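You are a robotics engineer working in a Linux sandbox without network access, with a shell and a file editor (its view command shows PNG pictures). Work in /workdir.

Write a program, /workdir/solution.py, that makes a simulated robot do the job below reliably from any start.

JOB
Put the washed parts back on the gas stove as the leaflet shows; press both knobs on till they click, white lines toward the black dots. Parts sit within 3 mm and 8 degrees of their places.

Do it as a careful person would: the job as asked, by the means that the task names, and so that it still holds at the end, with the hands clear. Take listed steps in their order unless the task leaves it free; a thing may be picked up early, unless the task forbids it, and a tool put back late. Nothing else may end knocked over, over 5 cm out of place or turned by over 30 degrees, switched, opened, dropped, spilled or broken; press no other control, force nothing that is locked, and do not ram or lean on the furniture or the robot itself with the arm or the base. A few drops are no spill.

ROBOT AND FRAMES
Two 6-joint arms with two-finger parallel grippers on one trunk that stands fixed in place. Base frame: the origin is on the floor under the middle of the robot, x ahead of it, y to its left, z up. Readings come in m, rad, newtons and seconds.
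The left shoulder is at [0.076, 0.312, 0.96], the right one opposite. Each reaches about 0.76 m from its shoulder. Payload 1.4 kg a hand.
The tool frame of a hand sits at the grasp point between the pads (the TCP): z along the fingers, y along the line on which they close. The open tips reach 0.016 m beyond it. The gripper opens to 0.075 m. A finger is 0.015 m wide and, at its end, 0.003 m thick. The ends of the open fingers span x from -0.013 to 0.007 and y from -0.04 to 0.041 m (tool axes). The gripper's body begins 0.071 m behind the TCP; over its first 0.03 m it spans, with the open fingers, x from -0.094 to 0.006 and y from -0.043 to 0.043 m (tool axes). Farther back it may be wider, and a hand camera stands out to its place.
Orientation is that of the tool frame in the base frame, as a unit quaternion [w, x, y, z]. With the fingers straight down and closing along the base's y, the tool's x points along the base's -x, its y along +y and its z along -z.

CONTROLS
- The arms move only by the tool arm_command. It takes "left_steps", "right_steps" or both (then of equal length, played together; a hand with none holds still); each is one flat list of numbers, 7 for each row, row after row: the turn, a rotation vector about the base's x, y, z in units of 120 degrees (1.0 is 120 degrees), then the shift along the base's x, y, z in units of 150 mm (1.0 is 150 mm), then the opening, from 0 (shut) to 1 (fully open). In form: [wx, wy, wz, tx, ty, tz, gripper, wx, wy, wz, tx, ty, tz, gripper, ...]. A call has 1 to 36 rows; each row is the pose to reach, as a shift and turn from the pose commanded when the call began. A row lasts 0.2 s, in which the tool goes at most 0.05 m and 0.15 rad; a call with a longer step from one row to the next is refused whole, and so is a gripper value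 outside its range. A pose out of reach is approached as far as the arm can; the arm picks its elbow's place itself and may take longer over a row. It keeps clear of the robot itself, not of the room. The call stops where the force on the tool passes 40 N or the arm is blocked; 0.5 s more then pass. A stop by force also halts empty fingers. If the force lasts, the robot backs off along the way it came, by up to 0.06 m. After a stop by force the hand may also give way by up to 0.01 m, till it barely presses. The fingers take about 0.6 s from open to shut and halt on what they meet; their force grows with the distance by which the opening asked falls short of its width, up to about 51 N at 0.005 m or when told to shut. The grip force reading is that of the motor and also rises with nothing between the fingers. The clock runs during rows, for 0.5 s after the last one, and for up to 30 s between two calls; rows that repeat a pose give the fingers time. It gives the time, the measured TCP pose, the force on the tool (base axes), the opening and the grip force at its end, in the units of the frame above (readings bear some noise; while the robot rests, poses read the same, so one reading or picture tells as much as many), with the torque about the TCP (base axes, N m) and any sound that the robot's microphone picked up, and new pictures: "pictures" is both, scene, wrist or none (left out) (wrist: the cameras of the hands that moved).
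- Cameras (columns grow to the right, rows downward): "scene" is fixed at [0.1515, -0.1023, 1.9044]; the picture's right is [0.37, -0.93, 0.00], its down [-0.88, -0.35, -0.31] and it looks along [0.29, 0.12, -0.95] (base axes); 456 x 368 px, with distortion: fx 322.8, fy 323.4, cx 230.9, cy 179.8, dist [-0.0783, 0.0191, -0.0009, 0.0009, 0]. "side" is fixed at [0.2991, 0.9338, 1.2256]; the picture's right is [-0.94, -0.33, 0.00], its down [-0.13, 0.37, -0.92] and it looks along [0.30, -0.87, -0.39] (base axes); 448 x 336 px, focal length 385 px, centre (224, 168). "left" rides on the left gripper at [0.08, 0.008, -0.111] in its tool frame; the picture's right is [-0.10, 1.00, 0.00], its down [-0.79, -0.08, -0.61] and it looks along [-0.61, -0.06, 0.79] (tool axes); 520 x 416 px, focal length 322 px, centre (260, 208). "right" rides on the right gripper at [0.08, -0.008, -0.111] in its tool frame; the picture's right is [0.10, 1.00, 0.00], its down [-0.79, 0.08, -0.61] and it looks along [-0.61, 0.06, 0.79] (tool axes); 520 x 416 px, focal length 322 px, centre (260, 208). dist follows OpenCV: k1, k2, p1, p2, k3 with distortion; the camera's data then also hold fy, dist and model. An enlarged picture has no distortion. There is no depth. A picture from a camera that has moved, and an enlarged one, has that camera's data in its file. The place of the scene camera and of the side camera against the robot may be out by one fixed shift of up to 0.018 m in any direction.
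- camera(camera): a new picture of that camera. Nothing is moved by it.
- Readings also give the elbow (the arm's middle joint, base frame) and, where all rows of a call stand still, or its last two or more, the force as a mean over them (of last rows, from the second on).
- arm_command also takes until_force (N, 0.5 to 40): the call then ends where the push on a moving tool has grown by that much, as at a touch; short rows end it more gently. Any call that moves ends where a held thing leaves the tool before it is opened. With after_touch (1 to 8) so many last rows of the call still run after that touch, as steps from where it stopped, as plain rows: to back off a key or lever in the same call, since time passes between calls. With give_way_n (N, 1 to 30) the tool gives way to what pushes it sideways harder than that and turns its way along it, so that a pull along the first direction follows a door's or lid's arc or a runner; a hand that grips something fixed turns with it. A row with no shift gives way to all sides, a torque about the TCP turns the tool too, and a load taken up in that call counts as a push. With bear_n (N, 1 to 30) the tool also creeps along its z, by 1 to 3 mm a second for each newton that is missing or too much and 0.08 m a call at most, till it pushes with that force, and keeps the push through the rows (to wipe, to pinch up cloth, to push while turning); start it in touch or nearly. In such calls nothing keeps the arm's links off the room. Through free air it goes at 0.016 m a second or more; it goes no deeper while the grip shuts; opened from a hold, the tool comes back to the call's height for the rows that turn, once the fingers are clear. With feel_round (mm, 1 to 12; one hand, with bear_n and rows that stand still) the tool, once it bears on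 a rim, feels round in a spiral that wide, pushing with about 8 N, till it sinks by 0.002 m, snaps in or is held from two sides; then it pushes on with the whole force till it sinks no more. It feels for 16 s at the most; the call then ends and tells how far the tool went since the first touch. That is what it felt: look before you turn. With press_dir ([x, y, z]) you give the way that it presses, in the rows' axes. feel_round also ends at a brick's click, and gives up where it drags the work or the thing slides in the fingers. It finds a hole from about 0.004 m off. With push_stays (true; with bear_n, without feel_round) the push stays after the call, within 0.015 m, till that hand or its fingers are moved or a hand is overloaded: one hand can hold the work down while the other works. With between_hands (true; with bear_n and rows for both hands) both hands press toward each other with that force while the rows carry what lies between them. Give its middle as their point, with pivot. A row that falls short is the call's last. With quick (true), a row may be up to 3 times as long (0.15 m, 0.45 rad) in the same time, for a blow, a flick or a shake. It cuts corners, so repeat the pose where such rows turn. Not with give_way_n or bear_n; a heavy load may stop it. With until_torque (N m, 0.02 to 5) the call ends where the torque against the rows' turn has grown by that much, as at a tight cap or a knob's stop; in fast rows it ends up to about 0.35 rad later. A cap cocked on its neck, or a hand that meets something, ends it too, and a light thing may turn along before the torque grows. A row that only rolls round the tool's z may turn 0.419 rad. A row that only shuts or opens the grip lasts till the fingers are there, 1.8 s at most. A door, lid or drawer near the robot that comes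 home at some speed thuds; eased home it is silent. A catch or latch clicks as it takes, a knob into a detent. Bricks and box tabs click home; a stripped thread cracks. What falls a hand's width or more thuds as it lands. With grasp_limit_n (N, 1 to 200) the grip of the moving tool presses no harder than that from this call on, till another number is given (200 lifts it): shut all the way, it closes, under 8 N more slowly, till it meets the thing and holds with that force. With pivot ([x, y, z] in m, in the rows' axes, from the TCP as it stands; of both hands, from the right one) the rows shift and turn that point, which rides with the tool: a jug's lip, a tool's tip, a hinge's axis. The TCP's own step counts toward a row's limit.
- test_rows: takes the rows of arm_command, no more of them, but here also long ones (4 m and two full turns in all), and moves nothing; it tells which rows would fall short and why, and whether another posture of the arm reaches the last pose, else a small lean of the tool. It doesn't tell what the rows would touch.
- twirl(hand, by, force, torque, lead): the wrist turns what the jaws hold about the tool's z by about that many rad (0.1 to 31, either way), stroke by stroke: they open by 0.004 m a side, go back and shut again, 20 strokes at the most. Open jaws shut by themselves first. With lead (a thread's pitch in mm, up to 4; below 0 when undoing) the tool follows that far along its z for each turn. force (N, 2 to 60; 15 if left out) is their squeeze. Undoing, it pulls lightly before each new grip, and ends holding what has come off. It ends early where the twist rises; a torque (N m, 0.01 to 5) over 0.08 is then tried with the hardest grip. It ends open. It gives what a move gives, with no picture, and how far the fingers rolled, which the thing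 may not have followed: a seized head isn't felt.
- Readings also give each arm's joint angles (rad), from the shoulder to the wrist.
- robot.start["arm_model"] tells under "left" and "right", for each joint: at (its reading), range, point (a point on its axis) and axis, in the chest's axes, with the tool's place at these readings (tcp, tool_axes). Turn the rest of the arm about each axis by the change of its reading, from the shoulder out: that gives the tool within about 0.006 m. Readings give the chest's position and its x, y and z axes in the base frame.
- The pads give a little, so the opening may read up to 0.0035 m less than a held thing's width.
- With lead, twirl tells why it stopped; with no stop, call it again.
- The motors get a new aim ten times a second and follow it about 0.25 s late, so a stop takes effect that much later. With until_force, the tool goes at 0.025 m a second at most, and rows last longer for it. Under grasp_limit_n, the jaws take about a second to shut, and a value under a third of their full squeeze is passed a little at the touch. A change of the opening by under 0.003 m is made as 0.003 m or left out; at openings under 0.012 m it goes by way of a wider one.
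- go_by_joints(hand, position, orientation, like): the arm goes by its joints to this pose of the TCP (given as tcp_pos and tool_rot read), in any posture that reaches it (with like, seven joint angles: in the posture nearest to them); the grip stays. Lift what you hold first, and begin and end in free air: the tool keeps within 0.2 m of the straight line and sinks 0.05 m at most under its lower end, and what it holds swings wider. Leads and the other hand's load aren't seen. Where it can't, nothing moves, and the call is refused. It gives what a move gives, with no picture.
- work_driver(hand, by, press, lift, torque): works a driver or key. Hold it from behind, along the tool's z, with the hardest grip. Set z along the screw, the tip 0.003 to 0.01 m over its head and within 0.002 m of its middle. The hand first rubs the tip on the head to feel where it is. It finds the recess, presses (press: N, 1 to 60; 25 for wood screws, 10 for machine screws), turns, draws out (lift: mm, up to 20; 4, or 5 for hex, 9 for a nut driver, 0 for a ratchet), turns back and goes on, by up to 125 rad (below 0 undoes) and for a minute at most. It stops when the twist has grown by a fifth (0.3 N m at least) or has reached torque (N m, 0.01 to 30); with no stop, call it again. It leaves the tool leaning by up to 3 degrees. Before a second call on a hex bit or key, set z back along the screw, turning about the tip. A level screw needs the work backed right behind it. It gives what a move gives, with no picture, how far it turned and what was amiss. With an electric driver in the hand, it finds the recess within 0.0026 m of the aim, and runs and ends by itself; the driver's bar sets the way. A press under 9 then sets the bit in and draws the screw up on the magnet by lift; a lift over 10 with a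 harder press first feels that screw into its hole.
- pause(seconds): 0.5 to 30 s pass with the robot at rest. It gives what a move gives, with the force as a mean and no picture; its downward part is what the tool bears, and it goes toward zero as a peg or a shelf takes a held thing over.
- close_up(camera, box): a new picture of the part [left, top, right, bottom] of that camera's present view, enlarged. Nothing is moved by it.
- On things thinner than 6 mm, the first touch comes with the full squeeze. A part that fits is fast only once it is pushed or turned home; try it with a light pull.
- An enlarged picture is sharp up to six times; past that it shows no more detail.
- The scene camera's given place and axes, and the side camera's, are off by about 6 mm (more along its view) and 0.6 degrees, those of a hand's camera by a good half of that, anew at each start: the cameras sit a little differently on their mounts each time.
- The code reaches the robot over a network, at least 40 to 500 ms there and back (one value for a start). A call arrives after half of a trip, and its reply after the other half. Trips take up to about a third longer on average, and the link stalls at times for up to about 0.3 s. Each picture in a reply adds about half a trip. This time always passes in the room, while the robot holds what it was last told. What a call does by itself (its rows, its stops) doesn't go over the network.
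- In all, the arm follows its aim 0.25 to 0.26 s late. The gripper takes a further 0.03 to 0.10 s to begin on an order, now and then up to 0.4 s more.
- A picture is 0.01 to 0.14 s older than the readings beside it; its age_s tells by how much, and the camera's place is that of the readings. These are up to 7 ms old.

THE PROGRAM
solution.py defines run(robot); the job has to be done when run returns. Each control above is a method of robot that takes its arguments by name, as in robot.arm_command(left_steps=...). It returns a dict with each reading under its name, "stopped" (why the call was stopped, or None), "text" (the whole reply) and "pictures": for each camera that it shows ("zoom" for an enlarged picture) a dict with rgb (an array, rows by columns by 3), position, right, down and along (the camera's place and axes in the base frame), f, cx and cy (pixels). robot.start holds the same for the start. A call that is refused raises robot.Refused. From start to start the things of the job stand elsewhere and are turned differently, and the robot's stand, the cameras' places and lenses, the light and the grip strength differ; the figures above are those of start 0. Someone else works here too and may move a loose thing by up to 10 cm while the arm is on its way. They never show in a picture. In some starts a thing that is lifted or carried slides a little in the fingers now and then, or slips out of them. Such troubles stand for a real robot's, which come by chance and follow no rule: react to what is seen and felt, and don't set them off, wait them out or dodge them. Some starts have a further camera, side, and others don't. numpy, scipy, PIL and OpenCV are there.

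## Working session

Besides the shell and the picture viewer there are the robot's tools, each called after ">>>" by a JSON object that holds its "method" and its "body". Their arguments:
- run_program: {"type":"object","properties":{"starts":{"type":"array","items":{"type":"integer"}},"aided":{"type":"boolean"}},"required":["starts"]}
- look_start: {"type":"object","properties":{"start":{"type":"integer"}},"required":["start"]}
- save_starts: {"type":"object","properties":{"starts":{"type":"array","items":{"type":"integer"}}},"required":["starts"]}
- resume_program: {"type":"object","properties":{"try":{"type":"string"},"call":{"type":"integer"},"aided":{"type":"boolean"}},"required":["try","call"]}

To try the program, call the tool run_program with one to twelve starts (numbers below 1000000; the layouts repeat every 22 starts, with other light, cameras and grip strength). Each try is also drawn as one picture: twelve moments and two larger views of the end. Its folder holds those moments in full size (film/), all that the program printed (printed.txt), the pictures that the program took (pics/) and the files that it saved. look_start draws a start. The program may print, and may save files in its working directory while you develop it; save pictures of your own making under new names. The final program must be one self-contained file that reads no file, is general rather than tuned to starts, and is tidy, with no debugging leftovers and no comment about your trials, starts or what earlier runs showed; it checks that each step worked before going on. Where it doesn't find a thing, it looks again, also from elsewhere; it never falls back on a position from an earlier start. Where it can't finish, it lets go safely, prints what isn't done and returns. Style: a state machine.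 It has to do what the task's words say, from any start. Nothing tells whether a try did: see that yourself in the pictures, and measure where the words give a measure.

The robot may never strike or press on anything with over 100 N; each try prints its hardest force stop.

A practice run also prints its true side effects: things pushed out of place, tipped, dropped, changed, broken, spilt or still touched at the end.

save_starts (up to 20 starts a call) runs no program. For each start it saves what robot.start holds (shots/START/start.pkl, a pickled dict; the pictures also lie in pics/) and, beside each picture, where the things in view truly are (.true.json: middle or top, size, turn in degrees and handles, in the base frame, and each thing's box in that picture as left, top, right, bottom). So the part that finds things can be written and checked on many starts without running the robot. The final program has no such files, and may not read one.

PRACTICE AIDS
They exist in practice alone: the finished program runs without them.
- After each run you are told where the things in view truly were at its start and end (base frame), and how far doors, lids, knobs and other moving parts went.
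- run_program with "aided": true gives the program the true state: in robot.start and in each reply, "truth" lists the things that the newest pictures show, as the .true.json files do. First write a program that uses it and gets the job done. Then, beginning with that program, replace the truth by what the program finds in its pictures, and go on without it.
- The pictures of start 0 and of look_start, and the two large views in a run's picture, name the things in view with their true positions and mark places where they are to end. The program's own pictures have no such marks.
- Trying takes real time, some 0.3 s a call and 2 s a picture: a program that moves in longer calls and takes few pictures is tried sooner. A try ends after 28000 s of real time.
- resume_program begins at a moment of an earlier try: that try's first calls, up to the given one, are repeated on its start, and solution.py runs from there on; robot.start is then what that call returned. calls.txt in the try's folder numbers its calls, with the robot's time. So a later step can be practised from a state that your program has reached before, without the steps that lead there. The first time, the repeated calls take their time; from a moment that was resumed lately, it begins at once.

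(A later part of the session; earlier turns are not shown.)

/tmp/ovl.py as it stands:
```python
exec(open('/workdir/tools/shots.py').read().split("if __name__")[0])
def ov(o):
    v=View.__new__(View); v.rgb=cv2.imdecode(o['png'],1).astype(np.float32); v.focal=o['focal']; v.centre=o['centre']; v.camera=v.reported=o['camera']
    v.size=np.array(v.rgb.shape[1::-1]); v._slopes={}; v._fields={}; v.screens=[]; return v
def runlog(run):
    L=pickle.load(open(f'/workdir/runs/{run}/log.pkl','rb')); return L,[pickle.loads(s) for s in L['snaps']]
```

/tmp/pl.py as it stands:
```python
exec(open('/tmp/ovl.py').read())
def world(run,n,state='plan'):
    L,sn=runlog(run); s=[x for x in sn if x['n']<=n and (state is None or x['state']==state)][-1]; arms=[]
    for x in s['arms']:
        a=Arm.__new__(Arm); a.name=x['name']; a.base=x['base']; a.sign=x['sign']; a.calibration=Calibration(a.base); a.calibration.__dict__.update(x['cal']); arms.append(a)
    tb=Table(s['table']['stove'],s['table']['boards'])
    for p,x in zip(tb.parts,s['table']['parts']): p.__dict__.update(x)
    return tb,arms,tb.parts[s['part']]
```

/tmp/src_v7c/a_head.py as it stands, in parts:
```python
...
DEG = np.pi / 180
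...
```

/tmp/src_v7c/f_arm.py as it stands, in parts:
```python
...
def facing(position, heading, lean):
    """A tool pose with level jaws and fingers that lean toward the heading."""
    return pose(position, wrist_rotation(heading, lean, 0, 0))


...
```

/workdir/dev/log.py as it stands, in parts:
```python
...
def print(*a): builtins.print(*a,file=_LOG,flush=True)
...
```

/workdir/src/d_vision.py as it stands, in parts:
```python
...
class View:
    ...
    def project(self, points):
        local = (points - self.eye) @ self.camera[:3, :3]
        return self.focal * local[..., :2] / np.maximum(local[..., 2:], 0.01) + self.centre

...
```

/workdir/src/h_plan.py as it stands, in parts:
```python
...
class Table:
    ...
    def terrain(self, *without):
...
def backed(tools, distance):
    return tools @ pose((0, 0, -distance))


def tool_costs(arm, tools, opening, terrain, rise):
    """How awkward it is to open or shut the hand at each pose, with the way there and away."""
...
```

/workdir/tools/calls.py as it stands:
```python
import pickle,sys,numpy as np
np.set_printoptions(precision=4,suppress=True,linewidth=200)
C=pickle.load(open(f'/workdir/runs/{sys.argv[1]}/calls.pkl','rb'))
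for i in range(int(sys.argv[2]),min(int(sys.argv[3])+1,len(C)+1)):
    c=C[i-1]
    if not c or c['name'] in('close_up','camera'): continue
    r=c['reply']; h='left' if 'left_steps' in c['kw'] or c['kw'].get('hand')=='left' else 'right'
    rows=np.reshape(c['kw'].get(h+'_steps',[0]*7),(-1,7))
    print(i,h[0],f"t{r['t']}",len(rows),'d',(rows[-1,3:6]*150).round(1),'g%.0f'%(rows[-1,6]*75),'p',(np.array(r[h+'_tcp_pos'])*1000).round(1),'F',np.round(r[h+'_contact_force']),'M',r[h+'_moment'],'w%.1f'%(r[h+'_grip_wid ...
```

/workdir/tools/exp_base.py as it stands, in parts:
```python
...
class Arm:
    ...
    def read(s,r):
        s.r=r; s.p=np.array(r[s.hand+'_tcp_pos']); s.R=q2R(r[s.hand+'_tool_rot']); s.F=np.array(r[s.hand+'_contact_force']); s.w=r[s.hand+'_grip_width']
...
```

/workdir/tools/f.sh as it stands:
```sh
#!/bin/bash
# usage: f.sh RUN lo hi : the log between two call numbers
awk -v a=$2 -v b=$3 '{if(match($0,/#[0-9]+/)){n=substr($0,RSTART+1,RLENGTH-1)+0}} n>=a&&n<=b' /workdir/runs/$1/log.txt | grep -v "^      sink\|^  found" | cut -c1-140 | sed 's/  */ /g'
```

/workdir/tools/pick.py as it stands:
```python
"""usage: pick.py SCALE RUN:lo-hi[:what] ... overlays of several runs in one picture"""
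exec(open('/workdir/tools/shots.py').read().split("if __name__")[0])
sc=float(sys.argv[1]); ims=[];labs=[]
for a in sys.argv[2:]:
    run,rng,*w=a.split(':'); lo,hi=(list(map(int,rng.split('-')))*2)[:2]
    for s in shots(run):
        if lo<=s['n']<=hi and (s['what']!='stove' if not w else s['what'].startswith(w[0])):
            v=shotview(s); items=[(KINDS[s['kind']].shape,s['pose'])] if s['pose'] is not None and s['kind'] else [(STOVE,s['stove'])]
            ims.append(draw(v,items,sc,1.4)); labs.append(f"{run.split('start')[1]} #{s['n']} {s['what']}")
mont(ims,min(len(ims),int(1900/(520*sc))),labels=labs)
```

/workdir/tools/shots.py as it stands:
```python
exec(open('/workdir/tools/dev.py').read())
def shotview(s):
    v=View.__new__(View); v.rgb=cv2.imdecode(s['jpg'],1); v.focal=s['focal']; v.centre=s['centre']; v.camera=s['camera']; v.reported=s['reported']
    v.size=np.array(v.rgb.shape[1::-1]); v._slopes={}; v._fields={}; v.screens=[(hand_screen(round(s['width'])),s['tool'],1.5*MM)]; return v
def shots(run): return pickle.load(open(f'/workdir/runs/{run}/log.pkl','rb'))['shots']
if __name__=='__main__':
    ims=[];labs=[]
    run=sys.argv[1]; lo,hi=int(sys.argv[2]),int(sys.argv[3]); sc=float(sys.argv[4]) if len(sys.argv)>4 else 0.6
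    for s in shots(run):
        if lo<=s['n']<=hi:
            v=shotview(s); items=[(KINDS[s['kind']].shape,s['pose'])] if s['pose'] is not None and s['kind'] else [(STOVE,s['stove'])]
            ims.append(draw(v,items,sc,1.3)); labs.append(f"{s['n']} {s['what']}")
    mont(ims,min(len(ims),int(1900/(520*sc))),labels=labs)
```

>>> {"method": "run_program", "body": {"starts": [2,3,5,6,8,13,19,0,4,7,9,10], "aided": true}}

```text
start 2: the program ran to its end; ended at 1549 s after 616 calls; force stops 0; side effects: none; picture: runs/025_start2/film.png
truly, at the start (base frame, m): large burner body middle [0.547, 0.239, 0.771], turned 0.0 degrees; large burner crown middle [0.4, -0.489, 0.756], turned -179.0 degrees; large burner cap middle [0.461, 0.143, 0.759], turned -90.0 degrees; pan support middle [0.715, 0.258, 0.775], turned -60.0 degrees; small burner body middle [0.552, -0.439, 0.771], turned 0.0 degrees; small burner crown middle [0.414, 0.296, 0.757], turned 30.0 degrees; small burner cap middle [0.407, -0.566, 0.755], turned -66.0 degrees; pan support middle [0.726, -0.513, 0.775], turned 119.0 degrees; gas knob middle [0.536, 0.131, 0.764], turned -20.0 degrees; gas knob middle [0.512, -0.601, 0.759], turned -20.0 degrees; burner parts board middle [0.576, 0.193, 0.75], turned -90.0 degrees; stove parts board middle [0.58, -0.485, 0.75], turned -90.0 degrees
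truly, at the end (base frame, m): large burner body middle [0.612, -0.058, 0.808], turned -90.0 degrees; large burner crown middle [0.621, -0.058, 0.827], turned 163.0 degrees; large burner cap middle [0.622, -0.058, 0.836], turned -150.0 degrees; pan support middle [0.622, -0.059, 0.832], turned -90.0 degrees; small burner body middle [0.612, -0.241, 0.808], turned -90.0 degrees; small burner crown middle [0.62, -0.241, 0.827], turned -139.0 degrees; small burner cap middle [0.62, -0.241, 0.836], turned 85.0 degrees; pan support middle [0.622, -0.241, 0.832], turned 90.0 degrees; gas knob middle [0.537, 0.049, 0.752], turned 90.0 degrees; gas knob middle [0.512, -0.601, 0.759], turned -20.0 degrees
truly, parts that move: brown carton back bottom flap turns from 90 (shut) to 0 (open) degrees: 0 at the start, 0 to 0 on the way, 0 at the end; brown carton left bottom flap turns from 90 (shut) to 0 (open) degrees: 0 at the start, 0 to 0 on the way, 0 at the end; brown carton front bottom flap turns from 90 (shut) to 0 (open) degrees: 0 at the start, 0 to 0 on the way, 0 at the end; brown carton left wall turns from 90 (shut) to 0 (open) degrees: 2 at the start, 2 to 2 on the way, 2 at the end; brown carton right bottom flap turns from 90 (shut) to 0 (open) degrees: -0 at the start, -0 to -0 on the way, -0 at the end; brown carton back wall turns from 90 (shut) to 0 (open) degrees: 178 at the start, 178 to 178 on the way, 178 at the end
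GAVE UP gas knob of the left burner
seated XXXXXXXX.. tries 21122111a0 ret0 ret0 ret0 rec3 let3 sur3 rec4 let4 sur4 rec8 let8 sur8

start 3: the program ran to its end; ended at 1886 s after 748 calls; force stops 0; side effects: none; picture: runs/025_start3/film.png
truly, at the start (base frame, m): large burner body middle [0.548, 0.284, 0.771], turned -1.0 degrees; large burner crown middle [0.429, -0.482, 0.76], turned -138.0 degrees; large burner cap middle [0.454, 0.159, 0.759], turned -90.0 degrees; pan support middle [0.701, 0.26, 0.775], turned 109.0 degrees; small burner body middle [0.552, -0.389, 0.771], turned 0.0 degrees; small burner crown middle [0.413, 0.305, 0.76], turned -19.0 degrees; small burner cap middle [0.419, -0.256, 0.747], turned 167.0 degrees; pan support middle [0.663, -0.435, 0.781], turned -90.0 degrees; gas knob middle [0.535, 0.176, 0.764], turned -21.0 degrees; gas knob middle [0.486, -0.356, 0.764], turned -123.0 degrees; gas stove middle [0.6, -0.1, 0.784], turned -90.0 degrees; burner parts board middle [0.576, 0.237, 0.75], turned -91.0 degrees
truly, at the end (base frame, m): large burner body middle [0.612, -0.008, 0.808], turned -90.0 degrees; large burner crown middle [0.62, -0.008, 0.827], turned -45.0 degrees; large burner cap middle [0.62, -0.008, 0.836], turned -67.0 degrees; pan support middle [0.622, -0.008, 0.832], turned 90.0 degrees; small burner body middle [0.612, -0.191, 0.808], turned -90.0 degrees; small burner crown middle [0.62, -0.192, 0.827], turned -5.0 degrees; small burner cap middle [0.621, -0.192, 0.836], turned 178.0 degrees; pan support middle [0.621, -0.192, 0.832], turned -90.0 degrees; gas knob middle [0.499, -0.008, 0.824], turned -91.0 degrees; gas knob middle [0.477, -0.307, 0.752], turned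 26.0 degrees
GAVE UP gas knob of the right burner
seated XXXXXXXXX. tries 111222112a rec3 let3 sur3 rec4 let4 sur4 rec5 let5 sur5 rec8 let8 sur8 rec9 let9 sur9 sur9 sur9 sur9 sur9 sur9 sur9 sur9 sur9 sur9

start 5: the program ran to its end; ended at 2647 s after 997 calls; force stops 0; side effects: none; picture: runs/025_start5/film.png
truly, at the start (base frame, m): large burner body middle [0.481, 0.254, 0.771], turned -60.0 degrees; large burner crown middle [0.399, -0.337, 0.756], turned 152.0 degrees; large burner cap middle [0.463, 0.153, 0.759], turned 83.0 degrees; pan support middle [0.71, 0.257, 0.775], turned -24.0 degrees; small burner body middle [0.544, -0.391, 0.771], turned -5.0 degrees; small burner crown middle [0.38, 0.273, 0.748], turned 34.0 degrees; small burner cap middle [0.397, -0.545, 0.75], turned 115.0 degrees; pan support middle [0.739, -0.471, 0.775], turned -176.0 degrees; gas knob middle [0.533, 0.167, 0.764], turned -17.0 degrees; gas knob middle [0.696, -0.334, 0.76], turned -7.0 degrees; gas stove middle [0.6, -0.1, 0.784], turned -90.0 degrees; stove parts board middle [0.568, -0.439, 0.75], turned -95.0 degrees; burner parts board middle [0.57, 0.231, 0.75], turned -87.0 degrees
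truly, at the end (base frame, m): large burner body middle [0.612, -0.008, 0.808], turned -90.0 degrees; large burner crown middle [0.621, -0.008, 0.827], turned 164.0 degrees; large burner cap middle [0.621, -0.007, 0.836], turned 83.0 degrees; pan support middle [0.622, -0.008, 0.832], turned 0.0 degrees; small burner body middle [0.612, -0.193, 0.808], turned -90.0 degrees; small burner crown middle [0.62, -0.194, 0.827], turned 33.0 degrees; small burner cap middle [0.62, -0.194, 0.836], turned -129.0 degrees; pan support middle [0.622, -0.192, 0.832], turned 180.0 degrees; gas knob middle [0.486, 0.109, 0.757], turned 26.0 degrees; gas knob middle [0.499, -0.008, 0.824], turned -90.0 degrees
truly, parts that move: brown carton back bottom flap turns from 90 (shut) to 0 (open) degrees: 0 at the start, 0 to 0 on the way, 0 at the end; brown carton left bottom flap turns from 90 (shut) to 0 (open) degrees: 0 at the start, 0 to 0 on the way, 0 at the end; brown carton front bottom flap turns from 90 (shut) to 0 (open) degrees: 0 at the start, 0 to 0 on the way, 0 at the end; brown carton right bottom flap turns from 90 (shut) to 0 (open) degrees: -0 at the start, -0 to -0 on the way, -0 at the end
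GAVE UP gas knob of the right burner
seated XXXXXXXXX. tries 232122128a rec0 let0 sur0 rec1 let1 sur1 rec2 let2 sur2 rec4 let4 sur4 rec5 let5 sur5 rec7 let7 sur7 rec8 let8 sur8 sur8 sur8 sur8 sur8

start 6: the program ran to its end; ended at 1586 s after 771 calls; force stops 0; side effects: none; picture: runs/025_start6/film.png
truly, at the start (base frame, m): large burner body middle [0.568, 0.481, 0.759], turned 166.0 degrees; large burner crown middle [0.526, -0.417, 0.76], turned -109.0 degrees; large burner cap middle [0.465, 0.285, 0.759], turned -90.0 degrees; pan support middle [0.693, 0.314, 0.775], turned 175.0 degrees; small burner body middle [0.533, -0.287, 0.771], turned 0.0 degrees; small burner crown middle [0.444, 0.392, 0.76], turned -123.0 degrees; small burner cap middle [0.432, -0.353, 0.759], turned 143.0 degrees; pan support middle [0.704, -0.377, 0.775], turned 101.0 degrees; gas knob middle [0.54, 0.273, 0.764], turned -20.0 degrees; gas knob middle [0.426, -0.455, 0.758], turned -171.0 degrees; stove parts board middle [0.561, -0.333, 0.75], turned -90.0 degrees; burner parts board middle [0.58, 0.335, 0.75], turned -90.0 degrees
truly, at the end (base frame, m): large burner body middle [0.613, 0.093, 0.808], turned -90.0 degrees; large burner crown middle [0.622, 0.092, 0.827], turned -65.0 degrees; large burner cap middle [0.622, 0.092, 0.836], turned -145.0 degrees; pan support middle [0.621, 0.091, 0.832], turned 180.0 degrees; small burner body middle [0.613, -0.092, 0.808], turned -90.0 degrees; small burner crown middle [0.621, -0.092, 0.827], turned -151.0 degrees; small burner cap middle [0.622, -0.091, 0.836], turned -158.0 degrees; pan support middle [0.621, -0.092, 0.832], turned 91.0 degrees; gas knob middle [0.499, 0.092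, 0.824], turned -90.0 degrees; gas knob middle [0.499, -0.092, 0.824], turned -90.0 degrees
seated XXXXXXXXXX tries 2123222152 rec0 let0 sur0 rec2 let2 sur2 ret2 rec3 let3 sur3 sur4 rec5 let5 sur5 rec6 let6 sur6 rec8 let8 sur8 sur8 rec9 let9 sur9

start 8: the program ran to its end; ended at 1621 s after 891 calls; force stops 0; side effects: none; picture: runs/025_start8/film.png
truly, at the start (base frame, m): large burner body middle [0.547, 0.417, 0.759], turned -74.0 degrees; large burner crown middle [0.436, -0.347, 0.76], turned 106.0 degrees; large burner cap middle [0.463, 0.299, 0.759], turned 98.0 degrees; pan support middle [0.714, 0.309, 0.775], turned 20.0 degrees; small burner body middle [0.552, -0.338, 0.771], turned 0.0 degrees; small burner crown middle [0.38, 0.305, 0.748], turned -83.0 degrees; small burner cap middle [0.438, -0.485, 0.759], turned -45.0 degrees; pan support middle [0.748, -0.427, 0.775], turned -21.0 degrees; gas knob middle [0.532, 0.285, 0.764], turned 167.0 degrees; gas knob middle [0.535, -0.516, 0.752], turned -89.0 degrees; stove parts board middle [0.58, -0.385, 0.75], turned -90.0 degrees; burner parts board middle [0.568, 0.28, 0.75], turned -94.0 degrees
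truly, at the end (base frame, m): large burner body middle [0.612, 0.041, 0.808], turned -90.0 degrees; large burner crown middle [0.62, 0.042, 0.827], turned 94.0 degrees; large burner cap middle [0.621, 0.042, 0.836], turned 25.0 degrees; pan support middle [0.622, 0.042, 0.832], turned 0.0 degrees; small burner body middle [0.613, -0.142, 0.808], turned -91.0 degrees; small burner crown middle [0.621, -0.142, 0.827], turned 72.0 degrees; small burner cap middle [0.621, -0.142, 0.836], turned -89.0 degrees; pan support middle [0.622, -0.142, 0.832], turned 0.0 degrees; gas knob middle [0.499, 0.042, 0.824], turned -91.0 degrees; gas knob middle [0.499, -0.142, 0.824], turned -90.0 degrees
seated XXXXXXXXXX tries 2224122212 rec0 let0 sur0 ret0 rec1 let1 sur1 rec2 let2 sur2 rec3 let3 sur3 sur3 rec5 let5 sur5 rec6 let6 sur6 rec7 let7 sur7 ret8 ret8

start 13: the program ran to its end; ended at 1399 s after 759 calls; force stops 0; side effects: none; picture: runs/025_start13/film.png
truly, at the start (base frame, m): large burner body middle [0.554, 0.456, 0.759], turned 110.0 degrees; large burner crown middle [0.4, -0.179, 0.748], turned 149.0 degrees; large burner cap middle [0.461, 0.278, 0.759], turned -91.0 degrees; pan support middle [0.722, 0.35, 0.775], turned -41.0 degrees; small burner body middle [0.562, -0.326, 0.771], turned 4.0 degrees; small burner crown middle [0.435, 0.439, 0.757], turned -116.0 degrees; small burner cap middle [0.49, -0.486, 0.747], turned -11.0 degrees; pan support middle [0.745, -0.38, 0.775], turned -41.0 degrees; gas knob middle [0.532, 0.291, 0.764], turned -56.0 degrees; gas knob middle [0.483, -0.406, 0.764], turned 15.0 degrees; stove parts board middle [0.58, -0.335, 0.75], turned -90.0 degrees; burner parts board middle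 [0.577, 0.325, 0.75], turned -91.0 degrees
truly, at the end (base frame, m): large burner body middle [0.612, 0.092, 0.808], turned -89.0 degrees; large burner crown middle [0.621, 0.093, 0.827], turned -159.0 degrees; large burner cap middle [0.621, 0.092, 0.836], turned -139.0 degrees; pan support middle [0.622, 0.093, 0.832], turned 0.0 degrees; small burner body middle [0.612, -0.092, 0.808], turned -90.0 degrees; small burner crown middle [0.622, -0.092, 0.827], turned 127.0 degrees; small burner cap middle [0.622, -0.092, 0.836], turned -70.0 degrees; pan support middle [0.622, -0.092, 0.832], turned 0.0 degrees; gas knob middle [0.499, 0.092, 0.824], turned -91.0 degrees; gas knob middle [0.499, -0.092, 0.824], turned -89.0 degrees
seated XXXXXXXXXX tries 2112222122 ret1 ret1 rec3 let3 sur3 rec4 let4 sur4 ret4 rec5 let5 sur5 rec6 let6 sur6 rec8 let8 sur8 rec9 let9 sur9 ret9

start 19: the program ran to its end; ended at 1869 s after 849 calls; force stops 0; side effects: none; picture: runs/025_start19/film.png
truly, at the start (base frame, m): large burner body middle [0.46, 0.346, 0.759], turned -178.0 degrees; large burner crown middle [0.441, -0.624, 0.748], turned 81.0 degrees; large burner cap middle [0.465, 0.135, 0.759], turned -90.0 degrees; pan support middle [0.691, 0.148, 0.775], turned 0.0 degrees; small burner body middle [0.536, -0.509, 0.771], turned 4.0 degrees; small burner crown middle [0.574, 0.33, 0.748], turned -44.0 degrees; small burner cap middle [0.534, -0.637, 0.747], turned -99.0 degrees; pan support middle [0.682, -0.509, 0.781], turned -105.0 degrees; gas knob middle [0.54, 0.135, 0.764], turned 109.0 degrees; gas knob middle [0.428, -0.51, 0.764], turned 132.0 degrees; stove parts board middle [0.58, -0.485, 0.75], turned -90.0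 degrees; burner parts board middle [0.58, 0.185, 0.75], turned -90.0 degrees
truly, at the end (base frame, m): large burner body middle [0.613, -0.058, 0.808], turned -91.0 degrees; large burner crown middle [0.622, -0.057, 0.827], turned 139.0 degrees; large burner cap middle [0.622, -0.057, 0.836], turned -122.0 degrees; pan support middle [0.622, -0.058, 0.832], turned 0.0 degrees; small burner body middle [0.612, -0.242, 0.808], turned -89.0 degrees; small burner crown middle [0.62, -0.242, 0.827], turned -145.0 degrees; small burner cap middle [0.621, -0.242, 0.836], turned -114.0 degrees; pan support middle [0.622, -0.242, 0.832], turned -90.0 degrees; gas knob middle [0.499, -0.058, 0.824], turned -91.0 degrees; gas knob middle [0.499, -0.242, 0.824], turned -90.0 degrees
seated XXXXXXXXXX tries 4123221232 rec0 let0 sur0 sur0 ret1 rec2 let2 sur2 rec3 let3 sur3 rec4 let4 sur4 rec5 let5 sur5 rec7 let7 sur7 rec8 let8 sur8 ret8 ret8

start 0: the program ran to its end; ended at 1502 s after 790 calls; force stops 0; side effects: none; picture: runs/025_start0/film.png
truly, at the start (base frame, m): large burner body middle [0.519, 0.428, 0.759], turned -44.0 degrees; large burner crown middle [0.43, -0.464, 0.76], turned 14.0 degrees; large burner cap middle [0.453, 0.25, 0.759], turned -91.0 degrees; pan support middle [0.727, 0.363, 0.775], turned 138.0 degrees; small burner body middle [0.552, -0.339, 0.771], turned 0.0 degrees; small burner crown middle [0.408, 0.148, 0.748], turned 69.0 degrees; small burner cap middle [0.543, -0.462, 0.759], turned -91.0 degrees; pan support middle [0.721, -0.421, 0.775], turned -72.0 degrees; gas knob middle [0.559, 0.298, 0.764], turned 149.0 degrees; gas knob middle [0.538, -0.529, 0.752], turned 161.0 degrees; stove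 parts board middle [0.58, -0.385, 0.75], turned -90.0 degrees
truly, at the end (base frame, m): large burner body middle [0.612, 0.042, 0.808], turned -90.0 degrees; large burner crown middle [0.621, 0.042, 0.827], turned 45.0 degrees; large burner cap middle [0.621, 0.042, 0.836], turned -164.0 degrees; pan support middle [0.622, 0.041, 0.832], turned 90.0 degrees; small burner body middle [0.612, -0.142, 0.808], turned -90.0 degrees; small burner crown middle [0.62, -0.142, 0.827], turned -23.0 degrees; small burner cap middle [0.619, -0.142, 0.836], turned -16.0 degrees; pan support middle [0.622, -0.141, 0.832], turned -90.0 degrees; gas knob middle [0.499, 0.042, 0.824], turned -90.0 degrees; gas knob middle [0.499, -0.142, 0.824], turned -89.0 degrees
seated XXXXXXXXXX tries 3222432112 rec0 let0 sur0 rec0 let0 sur0 ret0 rec1 let1 sur1 rec2 let2 sur2 rec3 let3 sur3 sur4 rec4 let4 sur4 rec5 let5 sur5 rec5 let5

start 4: the program ran to its end; ended at 1169 s after 613 calls; force stops 0; side effects: none; picture: runs/025_start4/film.png
truly, at the start (base frame, m): large burner body middle [0.52, 0.355, 0.759], turned -98.0 degrees; large burner crown middle [0.41, -0.326, 0.756], turned -93.0 degrees; large burner cap middle [0.458, 0.189, 0.759], turned 112.0 degrees; pan support middle [0.714, 0.266, 0.775], turned -46.0 degrees; small burner body middle [0.552, -0.388, 0.771], turned 0.0 degrees; small burner crown middle [0.415, 0.376, 0.748], turned 0.0 degrees; small burner cap middle [0.654, -0.357, 0.759], turned -141.0 degrees; pan support middle [0.675, -0.499, 0.775], turned -176.0 degrees; gas knob middle [0.534, 0.165, 0.764], turned -19.0 degrees; gas knob middle [0.443, -0.407, 0.764], turned 116.0 degrees; stove parts board middle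 [0.58, -0.435, 0.75], turned -90.0 degrees
truly, at the end (base frame, m): large burner body middle [0.612, -0.008, 0.808], turned -89.0 degrees; large burner crown middle [0.62, -0.008, 0.827], turned -132.0 degrees; large burner cap middle [0.621, -0.008, 0.836], turned 86.0 degrees; pan support middle [0.621, -0.008, 0.832], turned 0.0 degrees; small burner body middle [0.612, -0.191, 0.808], turned -91.0 degrees; small burner crown middle [0.621, -0.191, 0.827], turned -133.0 degrees; small burner cap middle [0.622, -0.191, 0.836], turned 165.0 degrees; pan support middle [0.621, -0.192, 0.832], turned 180.0 degrees; gas knob middle [0.499, -0.008, 0.824], turned -89.0 degrees; gas knob middle [0.499, -0.192, 0.824], turned -90.0 degrees
seated XXXXXXXXXX tries 1113222211 rec3 let3 sur3 rec4 let4 sur4 rec5 let5 sur5 rec6 let6 sur6 rec7 let7 sur7

start 7: the program ran to its end; ended at 1250 s after 636 calls; force stops 0; side effects: none; picture: runs/025_start7/film.png
truly, at the start (base frame, m): large burner body middle [0.516, 0.391, 0.771], turned 174.0 degrees; large burner crown middle [0.402, -0.307, 0.756], turned -129.0 degrees; large burner cap middle [0.451, 0.277, 0.759], turned -141.0 degrees; pan support middle [0.733, 0.332, 0.775], turned -84.0 degrees; small burner body middle [0.552, -0.338, 0.771], turned 0.0 degrees; small burner crown middle [0.412, 0.384, 0.756], turned -45.0 degrees; small burner cap middle [0.402, -0.194, 0.747], turned -3.0 degrees; pan support middle [0.704, -0.461, 0.775], turned 73.0 degrees; gas knob middle [0.539, 0.256, 0.764], turned 124.0 degrees; gas knob middle [0.496, -0.531, 0.752], turned -33.0 degrees; burner parts board middle [0.58, 0.285, 0.75], turned -90.0 degrees; stove parts board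 middle [0.58, -0.385, 0.75], turned -90.0 degrees; gas stove middle [0.6, -0.05, 0.784], turned -90.0 degrees
truly, at the end (base frame, m): large burner body middle [0.612, 0.042, 0.808], turned -90.0 degrees; large burner crown middle [0.621, 0.042, 0.827], turned -69.0 degrees; large burner cap middle [0.62, 0.041, 0.836], turned 146.0 degrees; pan support middle [0.622, 0.042, 0.832], turned -90.0 degrees; small burner body middle [0.612, -0.143, 0.808], turned -91.0 degrees; small burner crown middle [0.62, -0.143, 0.827], turned -129.0 degrees; small burner cap middle [0.62, -0.144, 0.836], turned -66.0 degrees; pan support middle [0.622, -0.142, 0.832], turned 90.0 degrees; gas knob middle [0.499, 0.042, 0.824], turned -90.0 degrees; gas knob middle [0.499, -0.142, 0.824], turned -89.0 degrees
seated XXXXXXXXXX tries 2222211222 rec0 let0 sur0 rec1 let1 sur1 rec2 let2 sur2 rec4 let4 sur4 rec7 let7 sur7 rec8 let8 sur8 rec9 let9 sur9

start 9: the program ran to its end; ended at 1158 s after 620 calls; force stops 0; side effects: none; picture: runs/025_start9/film.png
truly, at the start (base frame, m): large burner body middle [0.592, 0.362, 0.759], turned 5.0 degrees; large burner crown middle [0.529, -0.592, 0.748], turned 13.0 degrees; large burner cap middle [0.458, 0.175, 0.759], turned -82.0 degrees; pan support middle [0.687, 0.22, 0.775], turned 178.0 degrees; small burner body middle [0.552, -0.388, 0.771], turned 0.0 degrees; small burner crown middle [0.418, 0.34, 0.755], turned 17.0 degrees; small burner cap middle [0.424, -0.526, 0.759], turned -146.0 degrees; pan support middle [0.735, -0.482, 0.775], turned 140.0 degrees; gas knob middle [0.538, 0.183, 0.764], turned 132.0 degrees; gas knob middle [0.44, -0.414, 0.764], turned 133.0 degrees;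 stove parts board middle [0.58, -0.435, 0.75], turned -90.0 degrees; burner parts board middle [0.565, 0.24, 0.75], turned -82.0 degrees
truly, at the end (base frame, m): large burner body middle [0.612, -0.009, 0.808], turned -89.0 degrees; large burner crown middle [0.621, -0.009, 0.827], turned 35.0 degrees; large burner cap middle [0.622, -0.009, 0.836], turned -145.0 degrees; pan support middle [0.621, -0.008, 0.832], turned -180.0 degrees; small burner body middle [0.613, -0.192, 0.808], turned -90.0 degrees; small burner crown middle [0.622, -0.191, 0.827], turned -38.0 degrees; small burner cap middle [0.623, -0.191, 0.836], turned -170.0 degrees; pan support middle [0.621, -0.192, 0.832], turned -180.0 degrees; gas knob middle [0.499, -0.008, 0.824], turned -91.0 degrees; gas knob middle [0.499, -0.192, 0.824], turned -90.0 degrees
seated XXXXXXXXXX tries 4222311111 rec0 let0 sur0 rec1 let1 sur1 rec2 let2 sur2 sur4

start 10: the program ran to its end; ended at 1548 s after 768 calls; force stops 0; side effects: none; picture: runs/025_start10/film.png
truly, at the start (base frame, m): large burner body middle [0.552, 0.282, 0.771], turned 0.0 degrees; large burner crown middle [0.43, -0.381, 0.76], turned 179.0 degrees; large burner cap middle [0.46, 0.214, 0.759], turned 123.0 degrees; pan support middle [0.74, 0.249, 0.775], turned 152.0 degrees; small burner body middle [0.552, -0.388, 0.771], turned 0.0 degrees; small burner crown middle [0.404, 0.103, 0.748], turned 93.0 degrees; small burner cap middle [0.634, -0.35, 0.759], turned 4.0 degrees; pan support middle [0.675, -0.51, 0.775], turned -88.0 degrees; gas knob middle [0.54, 0.173, 0.764], turned -20.0 degrees; gas knob middle [0.424, -0.551, 0.759], turned -50.0 degrees; stove parts board middle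 [0.58, -0.435, 0.75], turned -90.0 degrees
truly, at the end (base frame, m): large burner body middle [0.612, -0.008, 0.808], turned -90.0 degrees; large burner crown middle [0.621, -0.008, 0.827], turned 171.0 degrees; large burner cap middle [0.622, -0.007, 0.836], turned 99.0 degrees; pan support middle [0.622, -0.008, 0.832], turned -180.0 degrees; small burner body middle [0.612, -0.192, 0.808], turned -90.0 degrees; small burner crown middle [0.621, -0.192, 0.827], turned 62.0 degrees; small burner cap middle [0.621, -0.192, 0.836], turned -58.0 degrees; pan support middle [0.622, -0.191, 0.832], turned -90.0 degrees; gas knob middle [0.499, -0.008, 0.824], turned -91.0 degrees; gas knob middle [0.499, -0.192, 0.824], turned -89.0 degrees
seated XXXXXXXXXX tries 2212221143 rec0 let0 sur0 ret0 rec1 let1 sur1 rec3 let3 sur3 rec4 let4 sur4 rec5 let5 sur5 rec8 let8 sur8 sur8 rec9 let9 sur9
```

```bash
cd /workdir; grep -c "^DROP" runs/025_start*/log.txt | tr '\n' ' '; for s in 2 3 5; do echo "--- $s"; awk '/== gas knob/{f=1} f' runs/025_start$s/log.txt | grep "^==\|DROP\|GAVE\| look s\|look around\|second look\|^#.* approach\|^#.* carry\|Trouble\|placed\|aside\|^#.* plan\|found gas" | sed 's/ of the//; s/ burner//g; s/ F\[[^]]*\]//; s/ \[[^]]*\] tilt/ tilt/; s/  */ /g' | cut -c1-80 | tail -42 | head -34; done
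```

```text
runs/025_start0/log.txt:7 runs/025_start10/log.txt:7 runs/025_start13/log.txt:6 runs/025_start19/log.txt:8 runs/025_start2/log.txt:3 runs/025_start3/log.txt:5 runs/025_start4/log.txt:5 runs/025_start5/log.txt:7 runs/025_start6/log.txt:6 runs/025_start7/log.txt:7 runs/025_start8/log.txt:8 runs/025_start9/log.txt:3 --- 2
#539 plan
#539 approach g4 lean130 w75.0 c25.8 tw0
 #542 second look s0.29 m4 tilt33
== gas knob left left t1142
 #547 look s0.71 m53 tilt130
#547 plan
#547 approach g4 lean130 w75.0 c25.8 tw0
 #551 second look s0.43 m6 tilt138
== gas knob left left t1205
 #555 look s0.68 m72 tilt130
#555 plan
#555 approach g4 lean130 w75.0 c25.7 tw0
== gas knob left left t1250
 #567 look s0.67 m75 tilt131
#567 plan
#567 approach g4 lean130 w75.0 c26.8 tw0
 #570 second look s0.25 m3 tilt34
== gas knob left left t1307
 #575 look s0.74 m57 tilt130
#575 plan
#575 approach g4 lean130 w75.0 c26.8 tw0
 #579 second look s0.09 m-2 tilt8
== gas knob left left t1362
 #583 look s0.67 m71 tilt130
#583 plan
#583 approach g4 lean130 w74.8 c26.7 tw0
 #586 second look s0.38 m9 tilt60
== gas knob left left t1412
 #590 look s0.59 m57 tilt130
#590 plan
#590 approach g4 lean130 w74.8 c27.0 tw0
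 #593 second look s0.27 m5 tilt33
== gas knob left left t1456
 #598 look s0.70 m52 tilt130
--- 3
#557 approach g0 lean15 w74.7 c0.0 tw0
#567 carry g0 lean15 w10.0 
DROP at row 3 of 9 [ 0.496 -0.248 0.851]
Trouble with the right arm: practice drop
 found gas knob right s0.00 m30 c30 t0 [-151. -209. -70.]
== gas knob right right t1033
 #583 look s0.74 m62 tilt130
#583 plan
 found gas knob right s0.00 m26 c26 t0 [-125. -146. -0.]
== gas knob right right t1096
 #597 look s0.50 m7 tilt49
 #600 look around s0.47 m26 tilt121
 found gas knob right s0.00 m30 c12 t0 [-151. -209. -70.]
== gas knob right right t1192
 #613 look s0.70 m52 tilt129
#613 plan
 found gas knob right s0.00 m26 c8 t0 [-125. -146. -0.]
== gas knob right right t1296
 #636 look s0.22 m4 tilt54
 #639 look around s0.50 m26 tilt106
 found gas knob right s0.40 m21 c5 t43 [ -77. -275. -45.]
== gas knob right right t1420
 #661 look s0.36 m-1 tilt143
 #664 look around s0.51 m17 tilt93
 found gas knob right s0.00 m29 c5 t0 [ 39. -291. -58.]
== gas knob right right t1488
 #677 look s0.21 m7 tilt26
 #680 look around s0.46 m29 tilt174
 found gas knob right s0.00 m28 c-2 t0 [ 94. 316. -54.]
== gas knob right left t1579
 #693 look s0.20 m-1 tilt28
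 #696 look around s0.16 m6 tilt28
 found gas knob right s0.33 m11 c2 t43 [-119. -209. -58.]
== gas knob right right t1678
--- 5
#759 carry g0 lean25 w10.0 
 #788 placed s0.79 m109 tilt0
== gas knob right right t1730
 #791 look s0.33 m18 tilt16
 found gas knob right s0.00 m30 c30 t0 [-134. 211. -61.]
== gas knob right left t1758
 #806 look s0.46 m38 tilt101
#806 plan
 found gas knob right s0.00 m28 c28 t0 [ 21. -392. -60.]
== gas knob right right t1817
 #821 look s0.29 m5 tilt27
 #824 look around s0.19 m8 tilt154
 found gas knob right s0.00 m27 c27 t0 [ 80. -400. -60.]
== gas knob right right t1911
 #839 look s0.34 m13 tilt25
 #842 look around s0.20 m8 tilt158
 found gas knob right s0.41 m26 c17 t48 [ -80. -279. -46.]
== gas knob right right t2004
 #857 look s0.34 m6 tilt162
 #860 look around s0.25 m11 tilt58
 found gas knob right s0.42 m19 c15 t21 [-84. 379. -54.]
== gas knob right left t2093
 #875 look s0.30 m7 tilt151
 #878 look around tilt0
 found gas knob right s0.00 m30 c12 t0 [-134. 211. -61.]
== gas knob right left t2186
 #893 look s0.59 m60 tilt102
#893 plan
 found gas knob right s0.00 m29 c11 t0 [ 112. -327. -60.]
== gas knob right right t2308
 #918 look s0.31 m11 tilt16
 #921 look around s0.45 m8 tilt25
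 found gas knob right s0.00 m28 c10 t0 [ 21. -392. -60.]
== gas knob right right t2418
```

```bash
cd /workdir; grep wall runs/025_start*/log.txt | sed 's/.*start//' | tr '\n' ' '; tools/f.sh 025_start5 690 808 | grep "^==\|DROP\|look\|found\|carry\|Trouble" | cut -c1-100; grep "found gas" runs/025_start5/log.txt | tail -n +13 | head -14; rm -f view/m.png; python tools/pick.py 0.7 025_start2:525-545 025_start2:555-566 025_start3:583-600 025_start5:806-806 025_start5:893-893
```

```text
0/log.txt:wall 5539 waited 2271 cpu 997 10/log.txt:wall 5779 waited 2320 cpu 1152 13/log.txt:wall 4161 waited 2159 cpu 578 19/log.txt:wall 6460 waited 3034 cpu 1141 2/log.txt:wall 4733 waited 2296 cpu 705 3/log.txt:wall 7537 waited 2567 cpu 2595 4/log.txt:wall 3570 waited 1755 cpu 489 5/log.txt:wall 9652 waited 3487 cpu 3808 6/log.txt:wall 5727 waited 2373 cpu 1057 7/log.txt:wall 4339 waited 1820 cpu 678 8/log.txt:wall 5432 waited 2563 cpu 822 9/log.txt:wall 3976 waited 1692 cpu 601 == gas knob of the left burner left t1504
#701 look
 #704 look s0.02 m-2 [-35.1 28.7 -43.9 -14.0 4.2 117.4] tilt15
#704 look_around
 #707 look around s0.57 m18 [-57.0 -73.3 -41.7 -33.8 86.2 -20.8] tilt89
== gas knob of the left burner right t1570
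#720 look
 #723 look s0.68 m78 [1.0 0.3 -0.4 -3.7 -1.6 -0.5] tilt33
#733 carry g0 lean71 w10.2 F[1 -0 -2] 
== gas knob of the left burner right t1659
#745 look
 #749 look s0.75 m109 [-0.5 -0.0 0.4 0.3 0.3 0.7] tilt0
#759 carry g0 lean25 w10.0 F[2 1 -2] 
== gas knob of the right burner right t1730
#788 look
 #791 look s0.33 m18 [-35.6 27.9 37.6 13.0 12.3 92.6] tilt16
== gas knob of the right burner left t1758
#803 look
 #806 look s0.46 m38 [9.2 -9.1 10.8 83.3 -102.2 -106.7] tilt101
  found gas knob of the left burner s0.63 m98 c98 t2 [-66. 325. -60.]
  found gas knob of the right burner s0.56 m72 c66 t29 [  74. -239.  -61.]
  found gas knob of the left burner s0.00 m30 c30 t0 [-134.  211.  -61.]
  found gas knob of the right burner s0.58 m75 c70 t29 [  74. -239.  -61.]
  found gas knob of the left burner s0.00 m26 c26 t0 [-109.  145.   -0.]
  found gas knob of the right burner s0.58 m76 c70 t29 [  74. -239.  -61.]
  found gas knob of the left burner s0.00 m30 c12 t0 [-134.  211.  -61.]
  found gas knob of the right burner s0.58 m75 c70 t29 [  74. -239.  -61.]
  found gas knob of the left burner s0.00 m26 c8 t0 [-109.  145.   -0.]
  found gas knob of the right burner s0.58 m75 c70 t29 [  74. -239.  -61.]
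  found gas knob of the left burner s0.34 m9 c2 t8 [-197.  236.  -59.]
  found gas knob of the right burner s0.57 m75 c70 t29 [  74. -239.  -61.]
  found gas knob of the left burner s0.57 m74 c68 t29 [  74. -239.  -61.]
  found gas knob of the right burner s0.00 m29 c-1 t0 [ 112. -327.  -60.]
```

View /workdir/view/m.png

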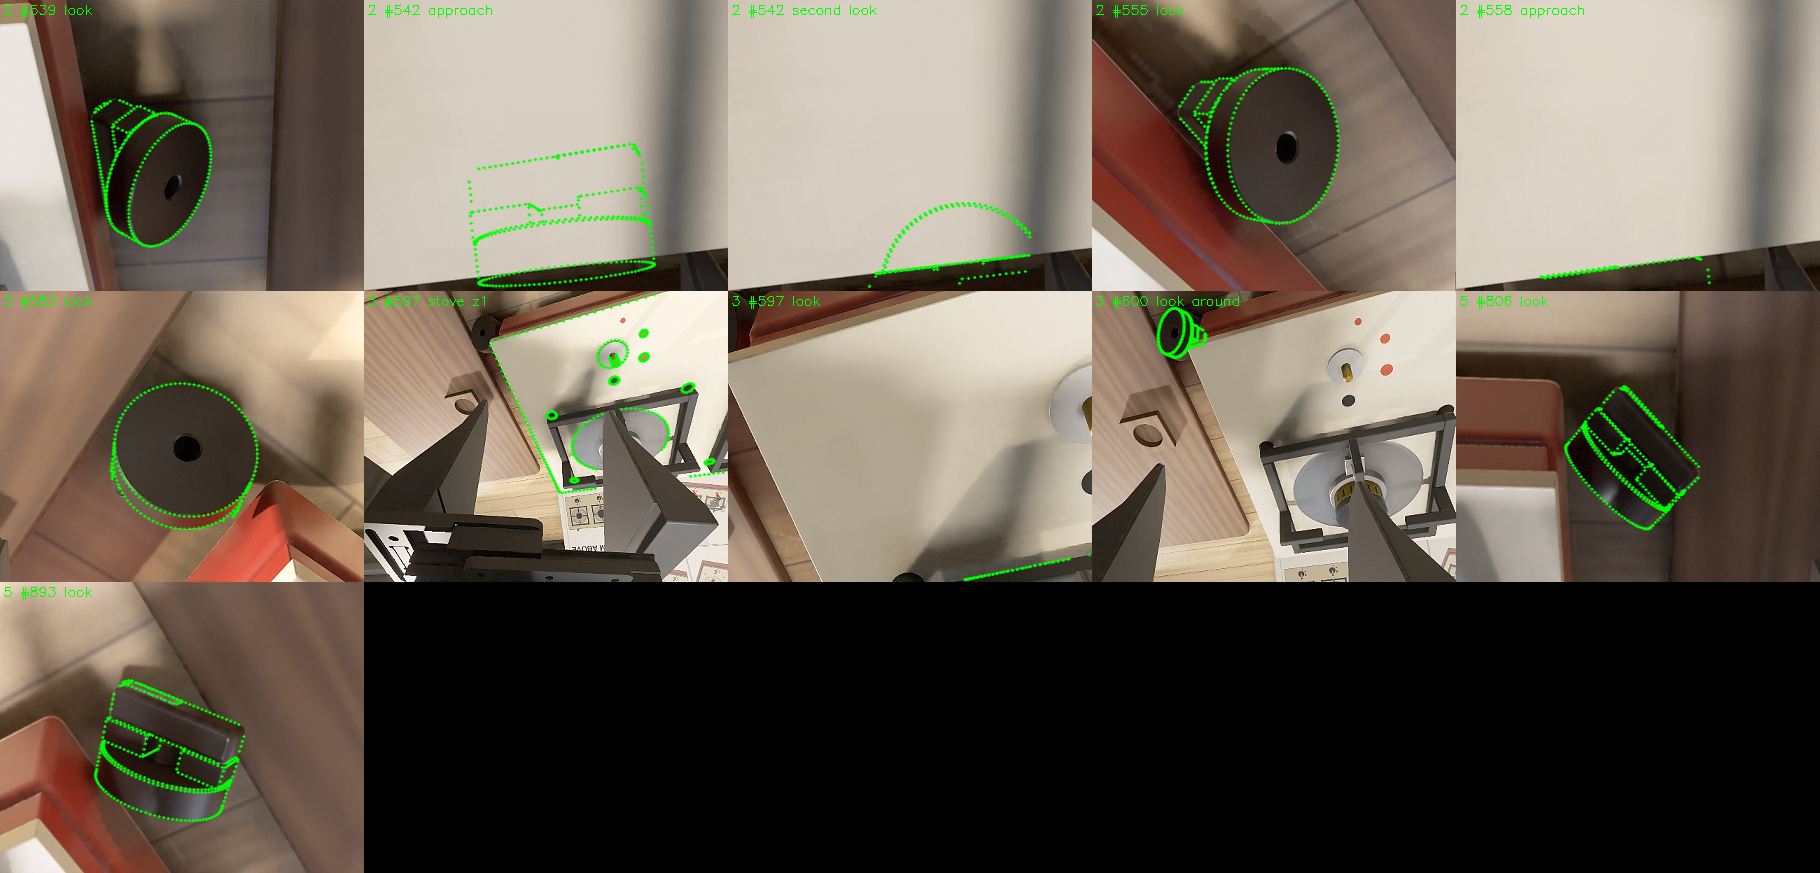

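```bash
cd /workdir; for s in 0 4 6 7 8 9 10 13 19; do grep -A4 "look around" runs/025_start$s/log.txt | grep "look around\|^==\|survey\| look s" | sed "s/^/$s: /; s/ \[[^]]*\]//" | cut -c1-90; done; grep -h "aside" runs/025_start*/log.txt | tr '\n' ' '
```

```text
6:   #577 look around s0.39 m23 tilt115
6: #577 survey
8:   #348 look around tilt0
8: #348 survey
10:   #570 look around tilt0
10: #570 survey
19:   #68 look around s0.37 m24 tilt166
19: #68 survey
  #75 aside [ 0. 10.  0.]   #101 aside [ 0. 10.  0.]   #174 aside [  0. -10.   0.]   #310 aside [10.  0.  0.]   #418 aside [-10.   0.   0.]   #280 aside [-10.   0.   0.]   #557 aside [ 0. 10.  0.]   #597 aside [ 0. 10.  0.]   #76 aside [ 0. 10.  0.] 
```

```bash
cd /workdir; tools/f.sh 025_start8 325 375 | grep "^==\|DROP\|look\|stove z" | cut -c1-100; grep "found.*crown" runs/025_start8/log.txt | tail -5;  tools/f.sh 025_start19 45 90 | grep "^==\|DROP\|look" | cut -c1-100; rm -f view/m.png; python tools/pick.py 0.7 025_start8:340-350:look 025_start10:565-572:look 025_start19:62-70:look 025_start6:572-579:look
```

```text
DROP at row 11 of 18 [0.475 0.034 0.858]
== small burner crown of the right burner right t627
#341 look
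 #345 look [-363.3 -84.4 -762.5 2.0 0.9 -6.9] tilt0
#345 look_around
 #348 look around [-363.3 -84.4 -762.5 2.0 0.9 -6.9] tilt0
== small burner crown of the right burner right t680
#361 look
 #364 look s0.75 m130 [-1.8 2.2 14.0 -176.7 18.8 -1.4] tilt180
  found large burner crown of the left burner s0.80 m199 c199 t3 [-182. -300.  -57.]
  found small burner crown of the right burner s0.89 m173 c172 t3 [-246.  351.  -69.]
  found large burner crown of the left burner s0.86 m204 c204 t2 [-157. -244.  -58.]
  found small burner crown of the right burner s0.87 m161 c156 t2 [-249.  132.  -69.]
  found small burner crown of the right burner s0.87 m161 c130 t2 [-249.  132.  -69.]
DROP at row 6 of 19 [0.477 0.111 0.854]
== large burner body of the left burner right t133
#61 look
 #65 look s0.09 m-12 [16.4 11.9 33.3 17.2 -29.4 -165.3] tilt23
#65 look_around
 #68 look around s0.37 m24 [-23.7 56.1 11.1 -172.2 -18.3 20.1] tilt166
== large burner body of the left burner left t231
#80 look
 #83 look s0.70 m186 [22.8 -0.6 0.1 -47.6 10.7 -81.9] tilt44
```

View /workdir/view/m.png

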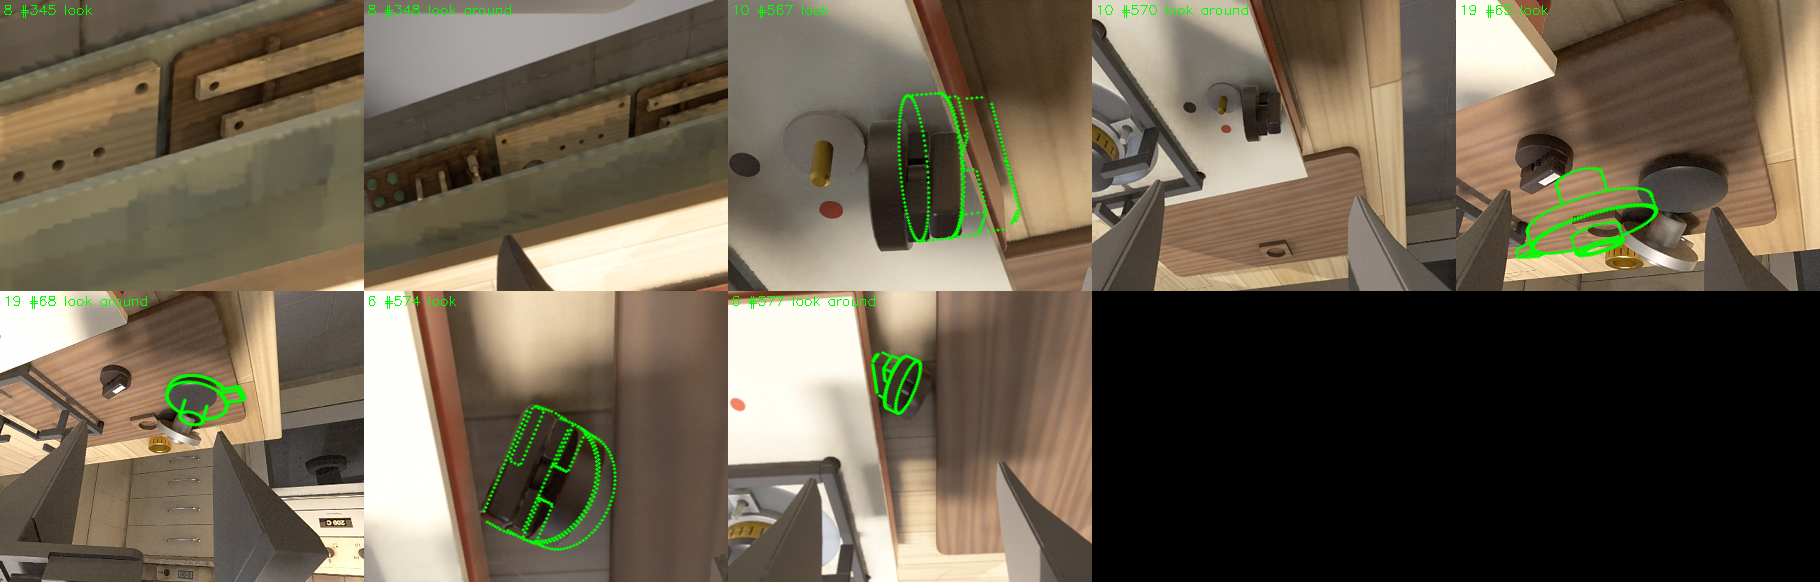

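```bash
cd /workdir; cat > /tmp/s14.py <<'E'
exec(open('/tmp/pl.py').read())
L,sn=runlog('025_start8')
for s in L['shots']:
    if s['what']=='look' and s['n'] in (345,364): print(s['n'],s['ref'][:3,3],'tool',s['tool'][:3,3],'z',s['tool'][:3,2],'x',s['tool'][:3,0],'eye',s['camera'][:3,3],s['focal'],shotview(s).project(s['ref'][:3,3]))
for n in (341,361):
    tb,arms,p=world('025_start8',n,'look'); arm=arms[1]
    azimuth = np.arctan2(*(p.middle - arm.base)[1::-1])
    options = np.array(list(itertools.product(range(-45, 46, 15), range(0, 56, 5), (0, 0.04, 0.1, 0.17))))
    tools = np.array([backed(facing(p.middle, azimuth + swing * DEG, lean * DEG), 0.08 + farther) for swing, lean, farther in options])
    c=tool_costs(arm, tools, 75, tb.terrain(), 0); unwanted = np.sum(((options - ((-30, 0, 30)[p.tries % 3], 0, 0)) / (35, 30, 0.03)) ** 2, 1)
    k=np.argmin(c+unwanted); print(n,p.tries,np.isfinite(c).sum(),options[k],c[k],tools[k][:3,3],tools[k][:3,2])
E
python /tmp/s14.py; python tools/calls.py 025_start8 340 346
```

```text
345 [0.3633 0.0844 0.7625] tool [ 0.1789 -0.3383  0.9549] z [ 0.0906 -0.0147 -0.9958] x [-0.9148  0.3939 -0.0891] eye [ 0.0887 -0.3147  1.058 ] 1258.2 [1348.656   214.7624]
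364 [0.3632 0.0843 0.7625] tool [0.3479 0.0785 0.8492] z [ 0.2482  0.0933 -0.9642] x [-0.897  -0.3538 -0.2651] eye [0.2503 0.0284 0.9346] 993.5 [279.9999 201.0333]
341 2 248 [30. 15.  0.] 0.0044445270425858795 [0.3602 0.0642 0.8479] [ 0.0371  0.2562 -0.9659]
361 3 248 [-30.  15.   0.] 0.003953955741624069 [0.3439 0.0769 0.8479] [ 0.2404  0.096  -0.9659]
342 r t663.3 17 d [ 198.2  436.6 -112.7] g75 p [ 184.5 -336.4  933.8] F [1. 1. 2.] M [-0.03, 0.02, 0.01] w74.9 gf 0.0   
343 r t664.2 8 d [ 70.  154.1 -39.8] g75 p [ 184.9 -335.9  933.3] F [-3.  1. -2.] M [0.01, 0.0, -0.02] w74.9 gf 0.0   
344 r t666.2 1 d [0 0 0] g0 p [ 185.  -335.9  933.3] F [-3.  0. -2.] M [0.01, 0.02, 0.01] w74.9 gf 0.0 {'seconds': 1.3}  
346 r t668.4 17 d [182.6 390.6 -46.3] g75 p [ 185.1 -335.9  933.4] F [-2. -0. -1.] M [0.01, 0.06, 0.0] w74.9 gf 0.0   
```

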